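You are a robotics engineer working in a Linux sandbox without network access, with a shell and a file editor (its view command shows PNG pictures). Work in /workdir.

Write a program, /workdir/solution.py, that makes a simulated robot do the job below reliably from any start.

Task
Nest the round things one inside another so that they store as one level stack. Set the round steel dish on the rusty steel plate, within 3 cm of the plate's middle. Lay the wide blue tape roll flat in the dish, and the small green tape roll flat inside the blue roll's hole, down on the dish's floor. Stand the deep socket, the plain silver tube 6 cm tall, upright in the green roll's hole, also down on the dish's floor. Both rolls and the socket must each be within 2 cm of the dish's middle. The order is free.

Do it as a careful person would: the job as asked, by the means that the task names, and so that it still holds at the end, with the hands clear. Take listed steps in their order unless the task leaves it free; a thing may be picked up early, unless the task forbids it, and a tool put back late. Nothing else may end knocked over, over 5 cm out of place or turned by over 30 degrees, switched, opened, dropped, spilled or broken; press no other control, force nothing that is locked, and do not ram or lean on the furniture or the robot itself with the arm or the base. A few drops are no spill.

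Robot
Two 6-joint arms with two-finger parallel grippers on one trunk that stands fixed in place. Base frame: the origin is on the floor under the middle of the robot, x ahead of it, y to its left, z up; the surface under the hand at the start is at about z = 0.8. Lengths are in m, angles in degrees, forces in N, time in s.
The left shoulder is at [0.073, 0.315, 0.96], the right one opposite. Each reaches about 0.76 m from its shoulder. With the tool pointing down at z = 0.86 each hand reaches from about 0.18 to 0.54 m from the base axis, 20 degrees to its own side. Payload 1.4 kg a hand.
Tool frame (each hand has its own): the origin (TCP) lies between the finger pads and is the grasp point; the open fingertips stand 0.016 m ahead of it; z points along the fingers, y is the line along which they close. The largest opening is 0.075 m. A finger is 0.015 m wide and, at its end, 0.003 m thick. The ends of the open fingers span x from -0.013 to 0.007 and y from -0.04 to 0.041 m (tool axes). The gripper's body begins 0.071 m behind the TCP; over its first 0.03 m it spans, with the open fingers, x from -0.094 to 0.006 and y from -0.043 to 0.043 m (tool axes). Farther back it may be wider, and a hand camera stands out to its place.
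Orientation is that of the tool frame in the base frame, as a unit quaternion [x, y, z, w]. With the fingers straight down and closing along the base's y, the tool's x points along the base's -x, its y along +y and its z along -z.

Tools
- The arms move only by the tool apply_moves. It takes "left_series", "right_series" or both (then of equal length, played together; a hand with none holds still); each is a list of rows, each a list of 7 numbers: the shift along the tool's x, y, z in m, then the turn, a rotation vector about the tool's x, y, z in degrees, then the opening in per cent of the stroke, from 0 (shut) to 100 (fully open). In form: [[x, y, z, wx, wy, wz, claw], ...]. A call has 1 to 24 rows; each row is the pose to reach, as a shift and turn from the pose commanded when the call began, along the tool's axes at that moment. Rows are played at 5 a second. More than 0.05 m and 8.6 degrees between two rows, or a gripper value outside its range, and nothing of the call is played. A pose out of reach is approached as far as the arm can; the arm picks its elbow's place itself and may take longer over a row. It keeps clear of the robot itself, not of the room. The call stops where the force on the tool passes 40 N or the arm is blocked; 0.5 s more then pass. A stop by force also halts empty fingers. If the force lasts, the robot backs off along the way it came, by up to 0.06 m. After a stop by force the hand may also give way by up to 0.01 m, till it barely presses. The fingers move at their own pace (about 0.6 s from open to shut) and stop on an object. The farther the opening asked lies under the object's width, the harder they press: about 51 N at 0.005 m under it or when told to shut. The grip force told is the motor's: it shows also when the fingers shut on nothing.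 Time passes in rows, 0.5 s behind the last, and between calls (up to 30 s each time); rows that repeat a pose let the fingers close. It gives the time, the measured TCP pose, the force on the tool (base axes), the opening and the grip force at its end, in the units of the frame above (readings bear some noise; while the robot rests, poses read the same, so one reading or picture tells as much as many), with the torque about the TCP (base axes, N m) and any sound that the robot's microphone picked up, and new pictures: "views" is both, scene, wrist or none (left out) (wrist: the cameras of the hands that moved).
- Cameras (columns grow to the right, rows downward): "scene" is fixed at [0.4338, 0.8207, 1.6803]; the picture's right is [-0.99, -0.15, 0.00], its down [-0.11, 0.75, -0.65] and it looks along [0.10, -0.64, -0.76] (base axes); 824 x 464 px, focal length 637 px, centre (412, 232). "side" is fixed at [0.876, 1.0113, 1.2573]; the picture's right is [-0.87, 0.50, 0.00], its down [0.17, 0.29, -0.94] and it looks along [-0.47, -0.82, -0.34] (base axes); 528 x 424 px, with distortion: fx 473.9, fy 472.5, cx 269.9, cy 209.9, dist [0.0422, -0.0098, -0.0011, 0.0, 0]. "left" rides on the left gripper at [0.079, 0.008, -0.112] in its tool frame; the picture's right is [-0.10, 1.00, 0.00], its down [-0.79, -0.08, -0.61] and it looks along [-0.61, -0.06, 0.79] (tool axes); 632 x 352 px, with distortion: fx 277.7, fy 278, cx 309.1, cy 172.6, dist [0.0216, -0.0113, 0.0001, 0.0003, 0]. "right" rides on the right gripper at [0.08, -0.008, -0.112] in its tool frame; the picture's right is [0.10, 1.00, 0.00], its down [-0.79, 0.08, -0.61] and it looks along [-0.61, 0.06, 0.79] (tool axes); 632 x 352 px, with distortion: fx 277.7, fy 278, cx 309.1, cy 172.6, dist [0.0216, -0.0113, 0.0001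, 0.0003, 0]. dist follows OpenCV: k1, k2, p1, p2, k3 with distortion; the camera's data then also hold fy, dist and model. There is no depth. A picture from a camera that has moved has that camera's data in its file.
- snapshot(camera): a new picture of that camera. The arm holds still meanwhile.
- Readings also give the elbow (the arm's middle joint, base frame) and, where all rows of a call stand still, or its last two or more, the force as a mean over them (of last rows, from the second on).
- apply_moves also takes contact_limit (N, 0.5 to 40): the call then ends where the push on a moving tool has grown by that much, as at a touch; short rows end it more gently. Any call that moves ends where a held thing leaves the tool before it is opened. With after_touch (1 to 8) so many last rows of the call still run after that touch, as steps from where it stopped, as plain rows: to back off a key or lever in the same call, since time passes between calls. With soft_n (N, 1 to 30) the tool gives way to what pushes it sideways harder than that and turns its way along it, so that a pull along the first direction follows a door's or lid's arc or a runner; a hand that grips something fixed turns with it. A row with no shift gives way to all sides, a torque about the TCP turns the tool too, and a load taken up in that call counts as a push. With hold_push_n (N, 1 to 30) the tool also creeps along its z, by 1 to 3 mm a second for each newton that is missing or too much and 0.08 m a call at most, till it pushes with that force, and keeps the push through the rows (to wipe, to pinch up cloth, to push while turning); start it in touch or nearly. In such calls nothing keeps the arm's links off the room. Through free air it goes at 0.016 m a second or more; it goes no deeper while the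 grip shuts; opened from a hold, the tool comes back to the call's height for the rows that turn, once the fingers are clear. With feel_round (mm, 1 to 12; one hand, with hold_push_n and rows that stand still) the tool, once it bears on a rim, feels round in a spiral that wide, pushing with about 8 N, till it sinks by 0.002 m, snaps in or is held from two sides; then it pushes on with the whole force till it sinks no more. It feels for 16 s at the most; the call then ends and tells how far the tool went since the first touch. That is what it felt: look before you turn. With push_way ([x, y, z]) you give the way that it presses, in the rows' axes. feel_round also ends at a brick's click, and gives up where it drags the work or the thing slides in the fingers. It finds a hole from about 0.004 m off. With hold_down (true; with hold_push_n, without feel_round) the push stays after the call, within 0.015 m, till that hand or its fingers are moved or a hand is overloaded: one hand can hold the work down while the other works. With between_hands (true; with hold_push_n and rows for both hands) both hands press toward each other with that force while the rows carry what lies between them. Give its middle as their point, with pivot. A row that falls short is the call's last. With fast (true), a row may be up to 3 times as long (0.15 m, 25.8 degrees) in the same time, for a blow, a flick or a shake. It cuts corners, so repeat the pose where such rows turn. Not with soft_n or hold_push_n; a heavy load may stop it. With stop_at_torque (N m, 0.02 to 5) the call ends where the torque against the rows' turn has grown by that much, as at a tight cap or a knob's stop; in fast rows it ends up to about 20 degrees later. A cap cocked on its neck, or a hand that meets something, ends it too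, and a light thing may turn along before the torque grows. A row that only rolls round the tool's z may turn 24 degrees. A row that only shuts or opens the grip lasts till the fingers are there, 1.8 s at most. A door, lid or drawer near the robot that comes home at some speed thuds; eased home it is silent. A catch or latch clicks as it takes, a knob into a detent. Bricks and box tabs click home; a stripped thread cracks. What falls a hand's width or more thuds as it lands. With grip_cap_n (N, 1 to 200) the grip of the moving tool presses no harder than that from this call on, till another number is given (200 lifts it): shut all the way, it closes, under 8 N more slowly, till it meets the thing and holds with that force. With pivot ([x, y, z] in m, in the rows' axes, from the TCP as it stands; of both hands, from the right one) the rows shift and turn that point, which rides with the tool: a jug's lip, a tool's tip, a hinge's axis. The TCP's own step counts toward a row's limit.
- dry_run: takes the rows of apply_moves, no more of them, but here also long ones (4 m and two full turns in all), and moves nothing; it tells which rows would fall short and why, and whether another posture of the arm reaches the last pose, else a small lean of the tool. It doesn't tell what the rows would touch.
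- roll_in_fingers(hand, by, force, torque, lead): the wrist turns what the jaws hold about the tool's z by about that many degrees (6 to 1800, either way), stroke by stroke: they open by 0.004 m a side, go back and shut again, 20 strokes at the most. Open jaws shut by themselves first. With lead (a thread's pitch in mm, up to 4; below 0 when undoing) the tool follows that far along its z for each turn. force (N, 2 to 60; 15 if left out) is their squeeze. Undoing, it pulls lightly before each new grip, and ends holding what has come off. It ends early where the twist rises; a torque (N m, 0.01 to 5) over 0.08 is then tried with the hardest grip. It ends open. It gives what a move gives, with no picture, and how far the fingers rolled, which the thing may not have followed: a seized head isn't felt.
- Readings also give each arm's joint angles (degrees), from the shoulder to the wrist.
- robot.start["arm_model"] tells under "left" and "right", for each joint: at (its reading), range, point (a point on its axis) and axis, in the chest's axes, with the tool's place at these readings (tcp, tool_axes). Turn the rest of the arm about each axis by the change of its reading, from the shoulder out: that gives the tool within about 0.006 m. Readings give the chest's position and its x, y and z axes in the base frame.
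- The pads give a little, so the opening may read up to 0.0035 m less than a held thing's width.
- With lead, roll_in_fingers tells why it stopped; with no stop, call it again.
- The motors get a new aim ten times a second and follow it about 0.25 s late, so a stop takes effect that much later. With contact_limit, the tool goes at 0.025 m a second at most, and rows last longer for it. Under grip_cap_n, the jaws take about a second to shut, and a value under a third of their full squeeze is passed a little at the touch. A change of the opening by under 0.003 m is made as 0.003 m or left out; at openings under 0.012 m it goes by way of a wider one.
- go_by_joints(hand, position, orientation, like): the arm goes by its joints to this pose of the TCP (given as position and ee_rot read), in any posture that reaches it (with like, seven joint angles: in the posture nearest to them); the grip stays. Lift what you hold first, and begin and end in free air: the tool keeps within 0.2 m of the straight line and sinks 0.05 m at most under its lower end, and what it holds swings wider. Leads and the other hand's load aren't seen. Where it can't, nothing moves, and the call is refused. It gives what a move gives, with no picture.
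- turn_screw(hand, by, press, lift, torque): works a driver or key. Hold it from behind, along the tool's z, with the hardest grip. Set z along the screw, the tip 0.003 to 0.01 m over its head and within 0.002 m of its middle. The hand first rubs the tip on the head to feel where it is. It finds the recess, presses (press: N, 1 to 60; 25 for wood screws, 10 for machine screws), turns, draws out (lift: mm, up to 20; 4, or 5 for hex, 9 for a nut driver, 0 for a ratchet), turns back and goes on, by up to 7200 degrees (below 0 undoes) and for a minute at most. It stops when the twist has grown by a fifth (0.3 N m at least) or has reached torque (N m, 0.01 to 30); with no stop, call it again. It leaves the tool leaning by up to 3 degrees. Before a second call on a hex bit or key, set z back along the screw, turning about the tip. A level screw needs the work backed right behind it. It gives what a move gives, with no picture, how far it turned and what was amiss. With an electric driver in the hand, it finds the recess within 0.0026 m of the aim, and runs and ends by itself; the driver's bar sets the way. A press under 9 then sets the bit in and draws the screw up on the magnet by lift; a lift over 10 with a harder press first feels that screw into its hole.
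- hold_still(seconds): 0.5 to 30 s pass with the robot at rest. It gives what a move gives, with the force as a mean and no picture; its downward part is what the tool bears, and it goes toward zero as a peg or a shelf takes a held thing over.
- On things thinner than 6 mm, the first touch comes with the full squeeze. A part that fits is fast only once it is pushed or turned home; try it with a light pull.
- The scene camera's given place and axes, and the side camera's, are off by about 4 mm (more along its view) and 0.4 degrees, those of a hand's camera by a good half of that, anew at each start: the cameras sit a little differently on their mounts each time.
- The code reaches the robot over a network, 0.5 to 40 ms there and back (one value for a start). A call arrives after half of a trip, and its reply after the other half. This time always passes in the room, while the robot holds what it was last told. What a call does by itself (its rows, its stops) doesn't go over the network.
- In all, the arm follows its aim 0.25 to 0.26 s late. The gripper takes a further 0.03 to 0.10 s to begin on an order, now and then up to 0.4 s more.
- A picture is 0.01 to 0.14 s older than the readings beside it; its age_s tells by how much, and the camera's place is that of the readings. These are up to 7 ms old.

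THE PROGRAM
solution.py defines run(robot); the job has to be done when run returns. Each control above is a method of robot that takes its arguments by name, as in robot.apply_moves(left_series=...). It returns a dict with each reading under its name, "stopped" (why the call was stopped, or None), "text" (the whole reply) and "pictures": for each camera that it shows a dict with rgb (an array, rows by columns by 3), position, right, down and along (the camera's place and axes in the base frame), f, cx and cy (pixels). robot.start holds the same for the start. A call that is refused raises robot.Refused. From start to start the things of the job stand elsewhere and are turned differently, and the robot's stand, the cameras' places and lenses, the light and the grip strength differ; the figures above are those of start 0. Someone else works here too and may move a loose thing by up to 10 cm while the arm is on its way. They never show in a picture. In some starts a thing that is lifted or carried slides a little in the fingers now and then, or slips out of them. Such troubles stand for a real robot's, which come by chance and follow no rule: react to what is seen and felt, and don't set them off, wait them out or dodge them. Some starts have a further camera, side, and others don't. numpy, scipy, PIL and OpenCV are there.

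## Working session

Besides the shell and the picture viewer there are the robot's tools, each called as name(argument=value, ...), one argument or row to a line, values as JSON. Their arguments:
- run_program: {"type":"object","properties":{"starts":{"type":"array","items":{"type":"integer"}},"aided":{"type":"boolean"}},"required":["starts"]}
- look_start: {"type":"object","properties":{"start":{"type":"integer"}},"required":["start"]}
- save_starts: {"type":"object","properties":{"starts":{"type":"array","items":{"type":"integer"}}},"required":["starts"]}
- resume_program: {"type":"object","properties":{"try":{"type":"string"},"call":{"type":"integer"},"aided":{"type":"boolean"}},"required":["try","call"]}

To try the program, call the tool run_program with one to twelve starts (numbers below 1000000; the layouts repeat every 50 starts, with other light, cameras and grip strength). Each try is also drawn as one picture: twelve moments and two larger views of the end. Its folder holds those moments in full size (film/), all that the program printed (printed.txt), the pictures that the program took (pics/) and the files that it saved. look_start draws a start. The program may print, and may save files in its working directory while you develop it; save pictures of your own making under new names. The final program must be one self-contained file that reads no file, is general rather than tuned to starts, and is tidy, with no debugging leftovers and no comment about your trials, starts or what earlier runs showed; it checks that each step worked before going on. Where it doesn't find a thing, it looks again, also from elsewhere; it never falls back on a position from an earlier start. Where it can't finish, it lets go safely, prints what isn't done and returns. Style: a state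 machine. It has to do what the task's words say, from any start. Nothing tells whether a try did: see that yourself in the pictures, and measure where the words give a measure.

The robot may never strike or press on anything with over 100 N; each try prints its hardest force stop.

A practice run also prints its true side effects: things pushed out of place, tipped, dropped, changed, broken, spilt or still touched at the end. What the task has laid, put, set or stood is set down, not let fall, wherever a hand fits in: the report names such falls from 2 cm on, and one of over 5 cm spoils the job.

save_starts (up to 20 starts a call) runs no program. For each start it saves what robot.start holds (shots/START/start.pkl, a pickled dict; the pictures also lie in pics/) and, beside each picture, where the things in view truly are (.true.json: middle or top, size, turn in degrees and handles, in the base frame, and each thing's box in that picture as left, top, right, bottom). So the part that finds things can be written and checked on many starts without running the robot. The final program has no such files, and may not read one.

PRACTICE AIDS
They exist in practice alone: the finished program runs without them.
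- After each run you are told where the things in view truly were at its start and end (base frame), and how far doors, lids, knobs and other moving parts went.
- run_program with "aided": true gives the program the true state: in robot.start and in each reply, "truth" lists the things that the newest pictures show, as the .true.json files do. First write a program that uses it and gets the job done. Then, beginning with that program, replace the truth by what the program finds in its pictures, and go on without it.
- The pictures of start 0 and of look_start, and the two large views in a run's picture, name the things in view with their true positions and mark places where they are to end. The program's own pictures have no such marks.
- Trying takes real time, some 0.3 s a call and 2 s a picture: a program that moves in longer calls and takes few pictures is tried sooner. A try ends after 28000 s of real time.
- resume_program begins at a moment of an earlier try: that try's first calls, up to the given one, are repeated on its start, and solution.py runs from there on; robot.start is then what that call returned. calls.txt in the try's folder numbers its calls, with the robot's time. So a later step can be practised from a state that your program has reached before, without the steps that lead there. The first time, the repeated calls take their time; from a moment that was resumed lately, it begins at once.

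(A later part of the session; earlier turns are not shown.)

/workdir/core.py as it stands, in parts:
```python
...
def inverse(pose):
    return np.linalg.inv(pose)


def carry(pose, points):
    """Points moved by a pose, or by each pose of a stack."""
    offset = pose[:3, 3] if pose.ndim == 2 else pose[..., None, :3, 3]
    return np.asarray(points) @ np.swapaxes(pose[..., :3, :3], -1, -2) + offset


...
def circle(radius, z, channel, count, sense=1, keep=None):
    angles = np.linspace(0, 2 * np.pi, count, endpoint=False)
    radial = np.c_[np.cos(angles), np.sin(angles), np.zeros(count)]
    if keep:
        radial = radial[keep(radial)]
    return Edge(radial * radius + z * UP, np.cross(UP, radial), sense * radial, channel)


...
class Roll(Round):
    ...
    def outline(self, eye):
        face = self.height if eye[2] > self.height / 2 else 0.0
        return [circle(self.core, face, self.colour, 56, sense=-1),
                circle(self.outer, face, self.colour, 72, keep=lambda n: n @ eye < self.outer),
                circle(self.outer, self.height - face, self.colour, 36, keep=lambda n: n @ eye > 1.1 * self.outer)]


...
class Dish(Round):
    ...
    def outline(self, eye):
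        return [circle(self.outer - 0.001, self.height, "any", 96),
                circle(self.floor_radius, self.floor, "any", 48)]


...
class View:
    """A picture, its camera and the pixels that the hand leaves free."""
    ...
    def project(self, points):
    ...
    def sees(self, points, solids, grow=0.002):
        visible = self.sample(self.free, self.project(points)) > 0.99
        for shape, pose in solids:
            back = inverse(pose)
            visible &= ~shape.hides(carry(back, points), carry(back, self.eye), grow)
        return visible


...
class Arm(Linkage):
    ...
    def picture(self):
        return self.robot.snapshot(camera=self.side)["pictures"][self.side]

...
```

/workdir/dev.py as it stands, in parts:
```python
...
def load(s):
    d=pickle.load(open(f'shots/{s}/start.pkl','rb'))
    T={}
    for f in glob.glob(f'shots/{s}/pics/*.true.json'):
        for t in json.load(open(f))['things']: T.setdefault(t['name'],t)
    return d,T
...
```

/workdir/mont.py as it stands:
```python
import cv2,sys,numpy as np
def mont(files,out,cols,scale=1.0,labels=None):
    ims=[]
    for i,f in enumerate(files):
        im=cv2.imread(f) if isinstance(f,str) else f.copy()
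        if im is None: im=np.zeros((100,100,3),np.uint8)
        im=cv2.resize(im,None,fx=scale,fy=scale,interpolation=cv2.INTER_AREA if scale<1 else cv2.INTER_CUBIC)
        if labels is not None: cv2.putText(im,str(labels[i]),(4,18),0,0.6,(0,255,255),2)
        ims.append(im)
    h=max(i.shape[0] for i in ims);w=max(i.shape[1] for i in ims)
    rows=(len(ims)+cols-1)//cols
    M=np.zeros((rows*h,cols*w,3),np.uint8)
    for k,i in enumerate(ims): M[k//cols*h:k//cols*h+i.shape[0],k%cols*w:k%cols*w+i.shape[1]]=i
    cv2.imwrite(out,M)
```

```bash
cd /workdir; grep -v "fit.*share 0.[0-5]" runs/006_start1/log.txt | cut -c1-200 | sed -n 1,110p
```

```text
[0 t0 r0] == SURVEY 
[7 t10 r7]     fit blue roll [5] at [ 474.2 -208.8  800. ] slope 0.1 share 1.00 shown 0.56 moved [ 0.2 -0.8 -0. ] TRUE err [ 5.1 -3.8  0.5] 0
[7 t10 r7]     fit green roll [5] at [625.1 202.9 799.8] slope 0.1 share 0.93 shown 1.00 moved [-1.9 -0.1 -0.2] TRUE err [ 4.1 -2.   0.3] 0
[7 t10 r8]     fit steel dish [5] at [427.5 239.9 800.3] slope 0.7 share 0.98 shown 0.87 moved [ 0.5 -1.1  0.3] TRUE err [ 4.8 -3.2  0.3] 0
[7 t10 r12]     fit rusty plate [5] at [444.3 -18.1 799.8] slope 0.1 share 1.00 shown 0.60 moved [-0.4  1.2 -0.2] TRUE err [ 5.3 -3.1 -0.2] 0
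[7 t10 r12]     fit rusty plate [5] at [472.6 -49.8 800. ] slope 0.0 share 0.86 shown 0.46 moved [-0.1  1.4  0. ] TRUE err [ 33.6 -34.8   0. ] 0
[7 t10 r13]     fit socket [5] at [722.5  63.8 963.9] slope 0.0 share 1.00 shown 0.55 moved [ 0.   0.3 -0.1] TRUE err [ 4.5 -1.2 -0.1] 0
[7 t10 r14]     fit socket [5] at [ 705.6 -112.5  964. ] slope 0.0 share 0.70 shown 0.55 moved [ 4.1 -4.   0. ] TRUE err [ -12.4 -177.5    0. ] 0
[8 t23 r16]   travel right [ 407.1 -191.2  909.5] tilt 10 dq [ 0.   0.2  0.1  0.1 -0.4  0.3]
[10 t27 r18]   travel right [ 476.3 -198.3  916.9] tilt 0 dq [ 0.   0.3 -0.7  0.5  0.2 -0.2]
[12 t30 r20]   travel right [ 429.  -166.7  889.5] tilt 30 dq [ 0.2 -0.2  0.4 -0.2  0.2  0.1]
[14 t34 r22]   travel right [ 437.  -168.1  882.7] tilt 35 dq [ 0.  -0.1  0.1  0.2 -0.   0.1]
[16 t38 r23]   travel right [ 434.7 -102.7  888.9] tilt 30 dq [-0.2  0.4 -0.4  0.1 -0.2 -0.2]
[18 t42 r25]   travel right [447.6 -10.4 908.1] tilt 15 dq [-0.1  0.  -0.3  0.2 -0.2  0.2]
[19 t42 r27] cal right marks 231 views 6 err [ 2.5  4.7  2.  -0.6  0.3  2.4 -0.  -0.1  0.9  3.9  0.8  0.   0.7] mount [-1.4 -2.5 -3.2] edge 338 marks [318.2 320.1 324.9]
[21 t53 r34]   travel right [ 239.9 -403.3  972.2] tilt 15 dq [ 0.7 -0.7  0.5 -0.2  0.6 -0. ]
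[22 t57 r35]   travel left [449.3 338.  908.3] tilt 10 dq [-0.   0.5 -0.1 -0.6  0.4 -0.4]
[24 t60 r37]   travel left [471.  274.9 916.8] tilt 1 dq [-0.1  0.3 -0.6  0.9 -0.4  0.3]
[26 t63 r38]   travel left [446.6 310.8 888.8] tilt 30 dq [-0.1 -0.4  0.7 -0.3  0.2 -0.1]
[29 t71 r41]   travel left [436.4 170.8 889.8] tilt 30 dq [-0.1  0.1 -0.2  0.3 -0.3 -0.6]
[31 t74 r43]   travel left [469.1 189.2 916.9] tilt 1 dq [ 0.2 -0.3  0.4 -0.5  0.4  0.4]
[33 t78 r44]   travel left [467.1 166.4 916.8] tilt 0 dq [-0.   0.2 -0.4  0.3 -0.1  0.2]
[35 t80 r45]   travel left [443.8  86.8 904.2] tilt 15 dq [-0.2 -0.1  0.7 -0.6  0.1 -0.3]
[36 t80 r48] cal left marks 313 views 7 err [-0.2  1.4  3.6 -0.1 -0.1 -2.3 -0.  -1.5  1.3  1.2 -1.7  0.   0.2] mount [ 2.1 -3.6 -0. ] edge 338 marks [427.  435.1 456.6]
[36 t80 r48] furniture {'cardboard box': array([828., -69.]), 'red pail': array([ 648., -448.])}
[36 t80 r48] == CHOOSE 
[36 t80 r48] == PLAN steel dish
[37 t84 r49]   travel left [425.6  -1.6 878.8] tilt 20 dq [-0.  -0.2  0.2 -0.3  0.3  0.2]
[38 t84 r50]     fit rusty plate [38] at [428.4 -23.  801.3] slope 1.3 share 0.99 shown 0.68 moved [-0.4  2.3  1.3] TRUE err [-10.5  -7.9   1.3] 0
[39 t88 r52]   travel left [413.1 240.9 911.5] tilt 9 dq [ 0.1  0.2 -0.3  0.6 -0.3 -0.2]
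[40 t88 r52]     fit steel dish [40] at [410.7 238.4 800.7] slope 0.0 share 0.87 shown 0.68 moved [-2.3 -0.4  0.7] TRUE err [-12.4  -4.6   0.7] 0
[40 t88 r52] plan left cost 2.4 tilt 19 spot None q [ -9.7  15.7 121.1  28.   79.1  15.9]
[40 t88 r52] == GRASP steel dish
[41 t91 r53]   travel left [378.  301.6 884.7] tilt 19 dq [-0.  -0.  -0.1 -0.2 -0.1  0.4]
[42 t91 r54]     fit steel dish [42] at [410.3 236.7 800. ] slope 0.5 share 0.93 shown 0.66 moved [-0.3 -1.7 -0.7] TRUE err [-12.6  -6.1  -0. ] 0
[43 t93 r54]   glide left [376.4 300.4 860.2] err [-0.3  0.7 -1.4 -0.1  0.2 -0.1] sag [ 0.  -0.2 -0.2  0.1  0.2  0.2]
[44 t94 r55]   glide left [376.4 300.4 860.2] err [-0.7  0.1  1.4  0.2 -0.3  0.2] sag [ 0.   0.2 -0.2  0.1  0.1  0.1]
[45 t95 r55]   glide left [376.4 300.4 860.2] err [-1.3 -0.5 -1.  -0.1  0.5 -0.2] sag [ 0.   0.  -0.2 -0.   0.1  0.1]
[46 t96 r55]   glide left [376.4 300.4 860.2] err [ 5.5 -0.1  2.9  0.1 -1.1  0.1] sag [ 0.   0.1 -0.2  0.3  0.1 -0.1]
[47 t97 r56]   glide left [376.4 300.4 860.2] err [-4.1  0.  -3.6 -0.2  1.1 -0.3] sag [ 0.1 -0.3 -0.3 -0.   0.1  0.2]
[47 t97 r56]   settled [376.4 300.4 860.2] err [-4.1  0.  -3.6 -0.2  1.1 -0.3]
[48 t99 r56]   glide left [376.4 300.4 837.7] err [ 0.9 -0.2 -1.9  0.1 -0.   0.1] sag [ 0.  -0.5 -0.3  0.3  0.   0. ]
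[49 t100 r57]   glide left [376.4 300.4 837.7] err [-1.7  0.   1.2 -0.1  0.2 -0.2] sag [ 0.1 -0.3 -0.3 -0.1  0.1  0.2]
[50 t101 r57]   glide left [376.4 300.4 837.7] err [-1.5 -0.2 -0.5  0.2  0.3  0. ] sag [ 0.  -0.3 -0.3 -0.2 -0.   0.1]
[51 t102 r57]   glide left [376.4 300.4 837.7] err [ 2.9  1.   0.5  0.  -0.6 -0.1] sag [ 0.1 -0.3 -0.2  0.1  0.   0.2]
[52 t103 r58]   glide left [376.4 300.4 837.7] err [-0.7 -0.6  0.9  0.1  0.1 -0. ] sag [ 0.  -0.2 -0.2 -0.  -0.   0.2]
[52 t103 r58]   settled [376.4 300.4 837.7] err [-0.7 -0.6  0.9  0.1  0.1 -0. ]
[53 t105 r58]   grip 0.0 width 0.0042
[54 t107 r60]   glide left [378.3 298.2 885.8] err [-5.7  4.1 -5.6  2.   1.8 -0.2] sag [ 0.  -0.5 -0.3 -0.5 -0.   0.2]
[54 t107 r60]   settled [376.4 300.4 882.7] err [-3.7  1.9 -2.5  1.3  1.2  0.5]
[55 t107 r60] == PLACE steel dish
[56 t112 r62]   travel left [388.4  47.4 887.5] tilt 16 dq [ 0.   0.8 -0.1  2.   1.  -0.4]
[57 t113 r63]   glide left [394.3  40.3 895.1] err [-2.8  3.7 -3.4  0.7  0.1  0.3] sag [-0.  -0.8 -0.9 -1.6 -1.   0.3]
[58 t114 r64]   glide left [394.3  40.3 895.1] err [-2.   1.1 -0.3  0.1  0.4 -0.2] sag [-0.  -0.8 -0.9 -1.9 -0.9  0.5]
[59 t115 r64]   glide left [394.3  40.3 895.1] err [ 0.7 -0.1 -1.5  0.2  0.  -0. ] sag [-0.  -1.  -0.8 -1.8 -1.   0.5]
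[59 t115 r64]   settled [394.3  40.3 895.1] err [ 0.7 -0.1 -1.5  0.2  0.  -0. ]
[61 t117 r65]   glide left [394.3  40.3 876.1] err [-1.  -0.5 -1.5  0.1  0.2 -0.1] sag [-0.  -1.1 -0.9 -1.8 -1.1  0.5]
[61 t117 r65]   settled [394.3  40.3 876.1] err [-1.  -0.5 -1.5  0.1  0.2 -0.1]
[63 t118 r66]   glide left [394.3  40.3 874.1] err [-0.2  1.4 -1.4  0.1  0.2  0.2] sag [ 0.1 -1.1 -1.  -1.7 -1.1  0.5]
[64 t119 r67]   glide left [394.3  40.3 874.1] err [ 0.2 -1.2  0.9 -0.1  0.3  0.1] sag [ 0.1 -1.1 -0.7 -2.  -1.1  0.5]
[65 t120 r68]   glide left [394.3  40.3 874.1] err [ 0.1 -0.5 -1.6 -0.2 -0.  -0.1] sag [ 0.1 -1.2 -0.8 -1.7 -0.9  0.5]
[66 t121 r68]   glide left [394.3  40.3 874.1] err [-0.5  0.2  1.5  0.1 -0.2 -0.1] sag [ 0.1 -1.  -0.9 -1.8 -1.1  0.5]
[67 t122 r69]   glide left [394.3  40.3 874.1] err [ 2.  -0.4  0.9 -0.1 -0.3 -0.1] sag [ 0.1 -1.  -0.7 -1.8 -1.1  0.5]
[67 t122 r69]   settled [394.3  40.3 874.1] err [ 2.  -0.4  0.9 -0.1 -0.3 -0.1]
[68 t124 r70]   glide left [394.3  40.3 856.1] err [ 0.1 -0.3  3.4 -0.7  0.2  0.1] sag [ 0.1 -0.8 -0.6 -1.9 -1.1  0.5]
[69 t125 r71]   glide left [394.3  40.3 855.1] err [-0.6 -0.7  3.6 -0.7  0.3 -0. ] sag [ 0.2 -0.6 -0.6 -2.1 -0.6  0.5]
[70 t126 r71]   glide left [394.3  40.3 855.1] err [-0.5 -0.7  3.2 -0.6  0.1  0.1] sag [ 0.3 -0.3 -0.6 -2.2 -0.3  0.5]
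[71 t128 r72]   glide left [394.3  40.3 855.1] err [ 0.2 -0.8  2.6 -0.5 -0.2 -0.3] sag [ 0.3 -0.1 -0.6 -2.1 -0.1  0.6]
[72 t129 r72]   glide left [394.3  40.3 855.1] err [ 0.2 -0.6  2.4 -0.3 -0.1 -0.1] sag [ 0.3  0.1 -0.6 -2.2  0.1  0.6]
[73 t130 r73]   glide left [394.3  40.3 855.1] err [ 0.4 -0.9  2.4 -0.4 -0.2 -0.1] sag [ 0.3  0.3 -0.6 -2.2  0.2  0.6]
[73 t130 r73]   settled [394.3  40.3 855.1] err [ 0.4 -0.9  2.4 -0.4 -0.2 -0.1]
[74 t132 r74]   glide left [394.3  40.3 849.1] err [ 1.2 -1.6  6.6 -0.7 -0.5 -0.1] sag [ 0.3  0.3 -0.6 -2.2  0.2  0.6]
[75 t133 r74]   grip 0.02 width 0.0203
[76 t136 r75]   glide left [398.3  35.7 891.8] err [ 1.2  0.7 -1.2  0.3 -0.1  0.5] sag [ 0.  -0.1  0.   0.   0.   0. ]
[76 t136 r75] == CHECK steel dish
[77 t140 r77]   travel left [409.8  -7.6 926.4] tilt 20 dq [-0.1  0.  -0.   0.1 -0.3  0.1]
[79 t144 r80]   travel left [428.2   1.4 926. ] tilt 20 dq [ 0.   0.   0.1 -0.1  0.4  0.1]
[82 t152 r84]   travel left [254.  403.9 972.9] tilt 19 dq [-0.1 -0.3  0.  -0.  -0.  -0.1]
[84 t152 r85]     fit steel dish [83] at [441.3 -24.1 799.9] slope 0.3 share 0.72 shown 0.51 moved [ 0.3 -1.1 -0.1] TRUE err [ 7.2 -7.1 -9.1] 14
[84 t152 r85]     fit steel dish [83] at [456.1 -21.8 812. ] slope 0.1 share 0.67 shown 0.67 moved [ 2.7 -1.8  0. ] TRUE err [22.1 -4.8  3. ] 14
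[86 t160 r88]   travel left [421.9  -6.2 908.5] tilt 20 dq [-0.1 -0.2  0.2 -0.   0.2  0. ]
[88 t164 r90]   travel left [436.3   1.2 908.7] tilt 20 dq [ 0.1  0.1 -0.4  0.8 -0.2  0.3]
[89 t164 r92]     fit steel dish [84] at [552.8  37.2 800. ] slope 0.0 share 0.66 shown 0.57 moved [-2.2  0.2  0. ] TRUE err [118.7  54.2  -9. ] 14
[89 t164 r92]     fit steel dish [84] at [571.1  59.5 812. ] slope 0.2 share 0.70 shown 0.56 moved [-2.3  1.4 -0. ] TRUE err [137.   76.4   3. ] 14
[90 t170 r94]   travel left [472.2 299.7 887.7] tilt 10 dq [ 0.  -0.   0.5 -0.  -0.1 -0.1]
[92 t173 r96]   travel left [677.2 302.8 895.3] tilt 41 dq [-0.2 -0.1 -0.5  0.1  0.3  0.1]
[94 t177 r99]   travel left [474.1 104.3 889. ] tilt 10 dq [ 0.1  0.   0.1  0.1 -0.5 -0.4]
[96 t180 r101]   travel left [463.  -66.1 876.4] tilt 29 dq [-0.3  0.3  0.1  1.   1.6 -0.2]
[98 t183 r103]   travel left [ 410.  -195.8  923.2] tilt 41 dq [ 0.1  0.4 -1.4 -0.5 -0.6  0.4]
[99 t183 r104]     fit steel dish [99] at [ 578.7 -348.   800.3] slope 0.3 share 0.73 shown 0.28 moved [1.7 1.  0.3] TRUE err [ 148.7 -314.2   -8.7] 12
[99 t183 r104] == CHOOSE steel dish
[99 t183 r104] == PLAN steel dish
[101 t193 r108]   travel left [253.7 403.1 971.4] tilt 19 dq [-0.2 -0.4  0.4 -0.3 -0.3 -0.1]
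[103 t200 r111]   travel right [419.4 -30.9 883.9] tilt 10 dq [-0.2  0.3 -0.9  0.5 -0.3  0. ]
[105 t205 r115]   travel right [411.8 -22.9 882. ] tilt 10 dq [ 0.1 -0.1  0.3  0.6  0.1  0.2]
[108 t213 r121]   travel right [ 239.6 -404.1  971.5] tilt 15 dq [-0.  -0.6  0.6 -0.3  0.  -0.1]
[110 t213 r130]     fit rusty plate [110] at [478.2 -52.6 800.1] slope 0.3 share 0.73 shown 0.79 moved [-12.6  -5.4   0.1] TRUE err [-24.8 -11.6   0.1] 0
[112 t228 r136]   travel right [467.6 -58.3 883. ] tilt 10 dq [ 0.   0.6 -1.4  0.8  0.   0.1]
[114 t233 r140]   travel right [467.1 -50.6 878.6] tilt 11 dq [-0.  -0.   0.7 -1.   0.7  0.4]
[116 t239 r145]   travel right [408.4 190.9 915.8] tilt 40 dq [ 0.1  0.6 -0.9  0.4 -0.2 -0.1]
[118 t242 r149]   travel right [456.6  71.4 878.2] tilt 29 dq [ 0.1 -0.8  1.7 -0.2  0.3 -0. ]
[120 t246 r152]   travel right [ 476.9 -104.4  897.8] tilt 11 dq [-0.1 -0.5 -1.   0.7 -0.5 -0.2]
[122 t251 r156]   travel right [ 439.  -274.5  910.9] tilt 20 dq [-0.  -0.1  1.  -0.6  0.2 -0.3]
[123 t251 r158] !! plan: the rusty plate is not to be found
[123 t251 r158] == RECOVER steel dish
```

View /workdir/runs/006_start1/film.png

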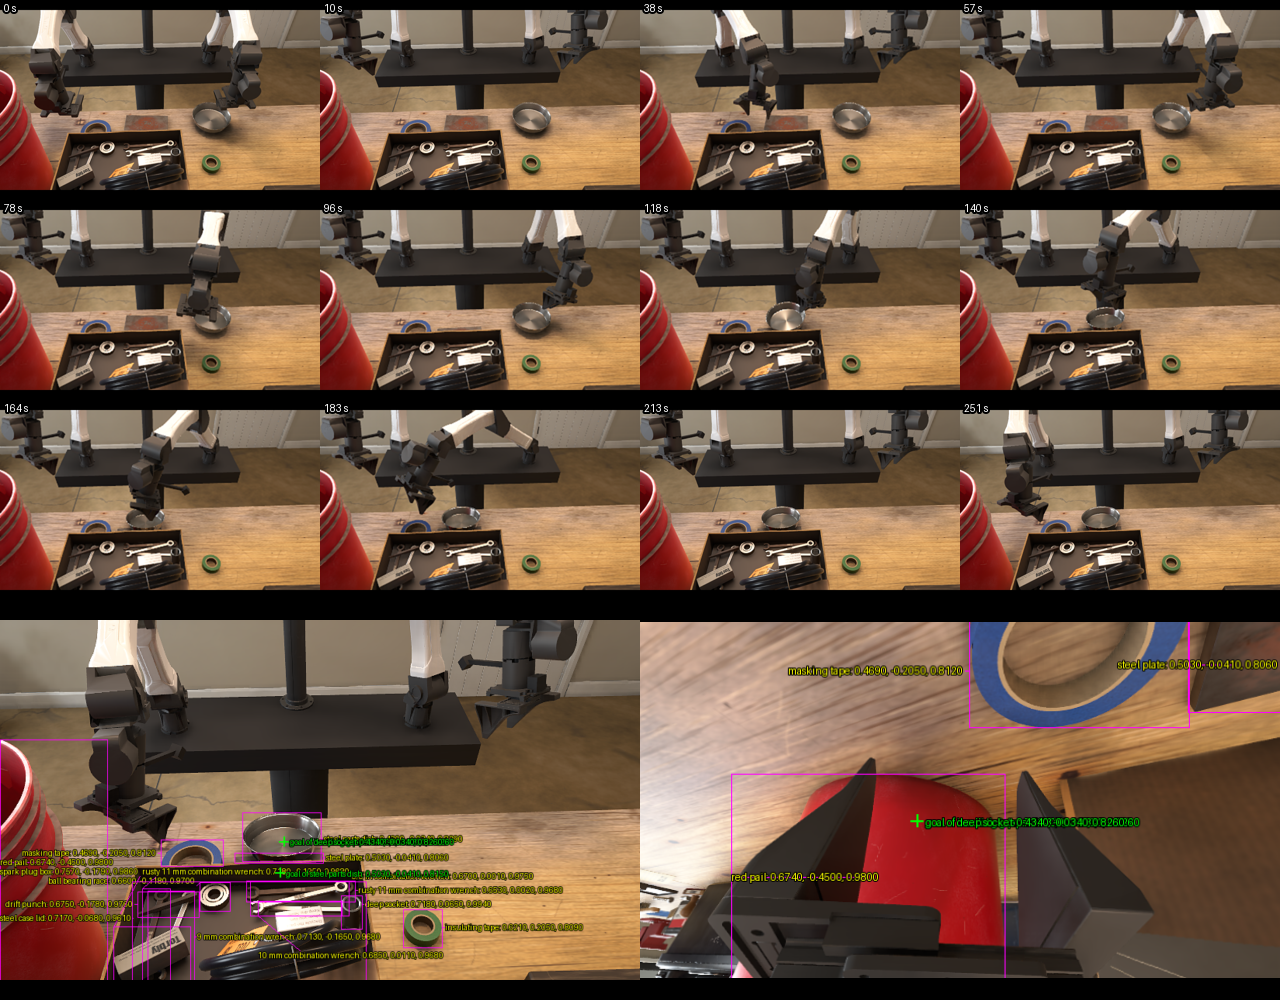

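```bash
cd /workdir; cat > fv.py <<'E'
"""fv.py run id,id,... : draw logged fits on their pictures"""
from dev import *
import core as C,sys
SH={s.name:s for s in vars(C).values() if isinstance(s,(C.Round,C.Block))}
def loadfits(run):
    F,P=pickle.load(open(run+'/fits.pkl','rb'));return F,{k[0]:cv2.imdecode(v,1) for k,v in P.items()}
def mkview(v,P):
    V=C.View(dict(v['cam'],rgb=P[v['id']]));V.pose=v['pose'];V.free=np.unpackbits(v['free'])[:V.free.size].reshape(V.free.shape).astype(np.float32);return V
def draw(im,V,sh,pose,col,sc,sol=()):
    for e in sh.outline(C.carry(C.inverse(pose),V.eye)):
        if not len(e.points): continue
        p=C.carry(pose,e.points);k=V.sees(p,sol)&V.sees(p,[(sh,pose)],-.001)
        for u in V.project(p[k]): cv2.circle(im,tuple((((u+.5)*sc-.5)*16).astype(int)),14,col,-1,cv2.LINE_AA,4)
def base(V,sc): return cv2.resize(np.ascontiguousarray((255*(V.picture['rgb'][...,::-1]/255.)**.8).astype(np.uint8)),None,fx=sc,fy=sc,interpolation=cv2.INTER_CUBIC)
if __name__=='__main__':
    run=glob.glob(f'runs/{sys.argv[1]}*')[0] if not os.path.isdir('runs/'+sys.argv[1]) else 'runs/'+sys.argv[1]
    F,P=loadfits(run);ids=[int(x) for x in sys.argv[2].split(',')];sc=float(sys.argv[3]) if len(sys.argv)>3 else 1.25;ims=[]
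    for i in ids:
        im=None
        for f in F:
            for v in f['views']:
                if v['id']!=i: continue
                V=mkview(v,P);im=base(V,sc) if im is None else im
                draw(im,V,SH[f['name']],f['pose'],(0,255,0) if f['share']>.7 else (0,0,255),sc,[(SH[n],p) for n,p in f['solids']])
        ims.append(im if im is not None else np.zeros((9,9,3),np.uint8))
    mont(ims,'v/a.png',2,1,ids)
E
grep "fit" runs/006_start1/log.txt | sed -n '/^\[5[5-9]/p;/^\[6/p;/^\[78/p' | cut -c1-170; python3 fv.py 006_start1 38,42,55,60,62,78
```

```text
[55 t107 r60]     fit steel dish [55] at [406.3 236.2 837.9] slope 3.2 share 0.35 shown 0.65 moved [ 0.  -3.7 -2.3] TRUE err [ -8.8 -12.6   2.9] 4
[60 t115 r65]     fit steel dish [60] at [427.8 -23.4 849.3] slope 0.8 share 0.46 shown 0.62 moved [-1.3 -0.4 -5.9] TRUE err [-11.9  -9.2   3.3] 4
[60 t115 r65]     fit rusty plate [60] at [433.  -23.3 801.3] slope 1.3 share 0.03 shown 0.63 moved [ 4.6 -0.3  0. ] TRUE err [-69.9  17.9   1.3] 0
[62 t117 r66]     fit steel dish [62] at [428.2 -25.9 830.6] slope 1.8 share 0.41 shown 0.62 moved [ 1.  -2.4 -5.7] TRUE err [-10.2 -11.3   3.5] 4
[62 t117 r66]     fit rusty plate [62] at [437.6 -22.4 801.3] slope 1.3 share 0.17 shown 0.53 moved [9.2 0.6 0. ] TRUE err [-65.3  18.7   1.3] 0
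[78 t140 r78]     fit steel dish [78] at [428.3 -25.5 817. ] slope 0.7 share 0.45 shown 0.80 moved [-1.6 -0.4 -1.7] TRUE err [-6.  -8.3  8. ] 14
[78 t140 r78]     fit steel dish [78] at [443.5 -37.1 801.9] slope 0.4 share 0.39 shown 0.90 moved [-1.5 -3.5  1.9] TRUE err [  9.5 -19.9  -7.1] 14
[78 t140 r78]     fit steel dish [78] at [429.   -0.6 799.9] slope 0.2 share 0.45 shown 0.53 moved [-2.   1.  -0.1] TRUE err [-5.  16.4 -9.1] 14
[78 t140 r78]     fit steel dish [78] at [431.4 -29.5 811.8] slope 0.3 share 0.50 shown 0.83 moved [-2.   0.5 -0.2] TRUE err [ -2.7 -12.4   2.8] 14
[78 t140 r78]     fit steel dish [78] at [425.8   9.  811.6] slope 0.1 share 0.37 shown 0.64 moved [-1.6 -1.  -0.4] TRUE err [-8.2 25.9  2.6] 14
```

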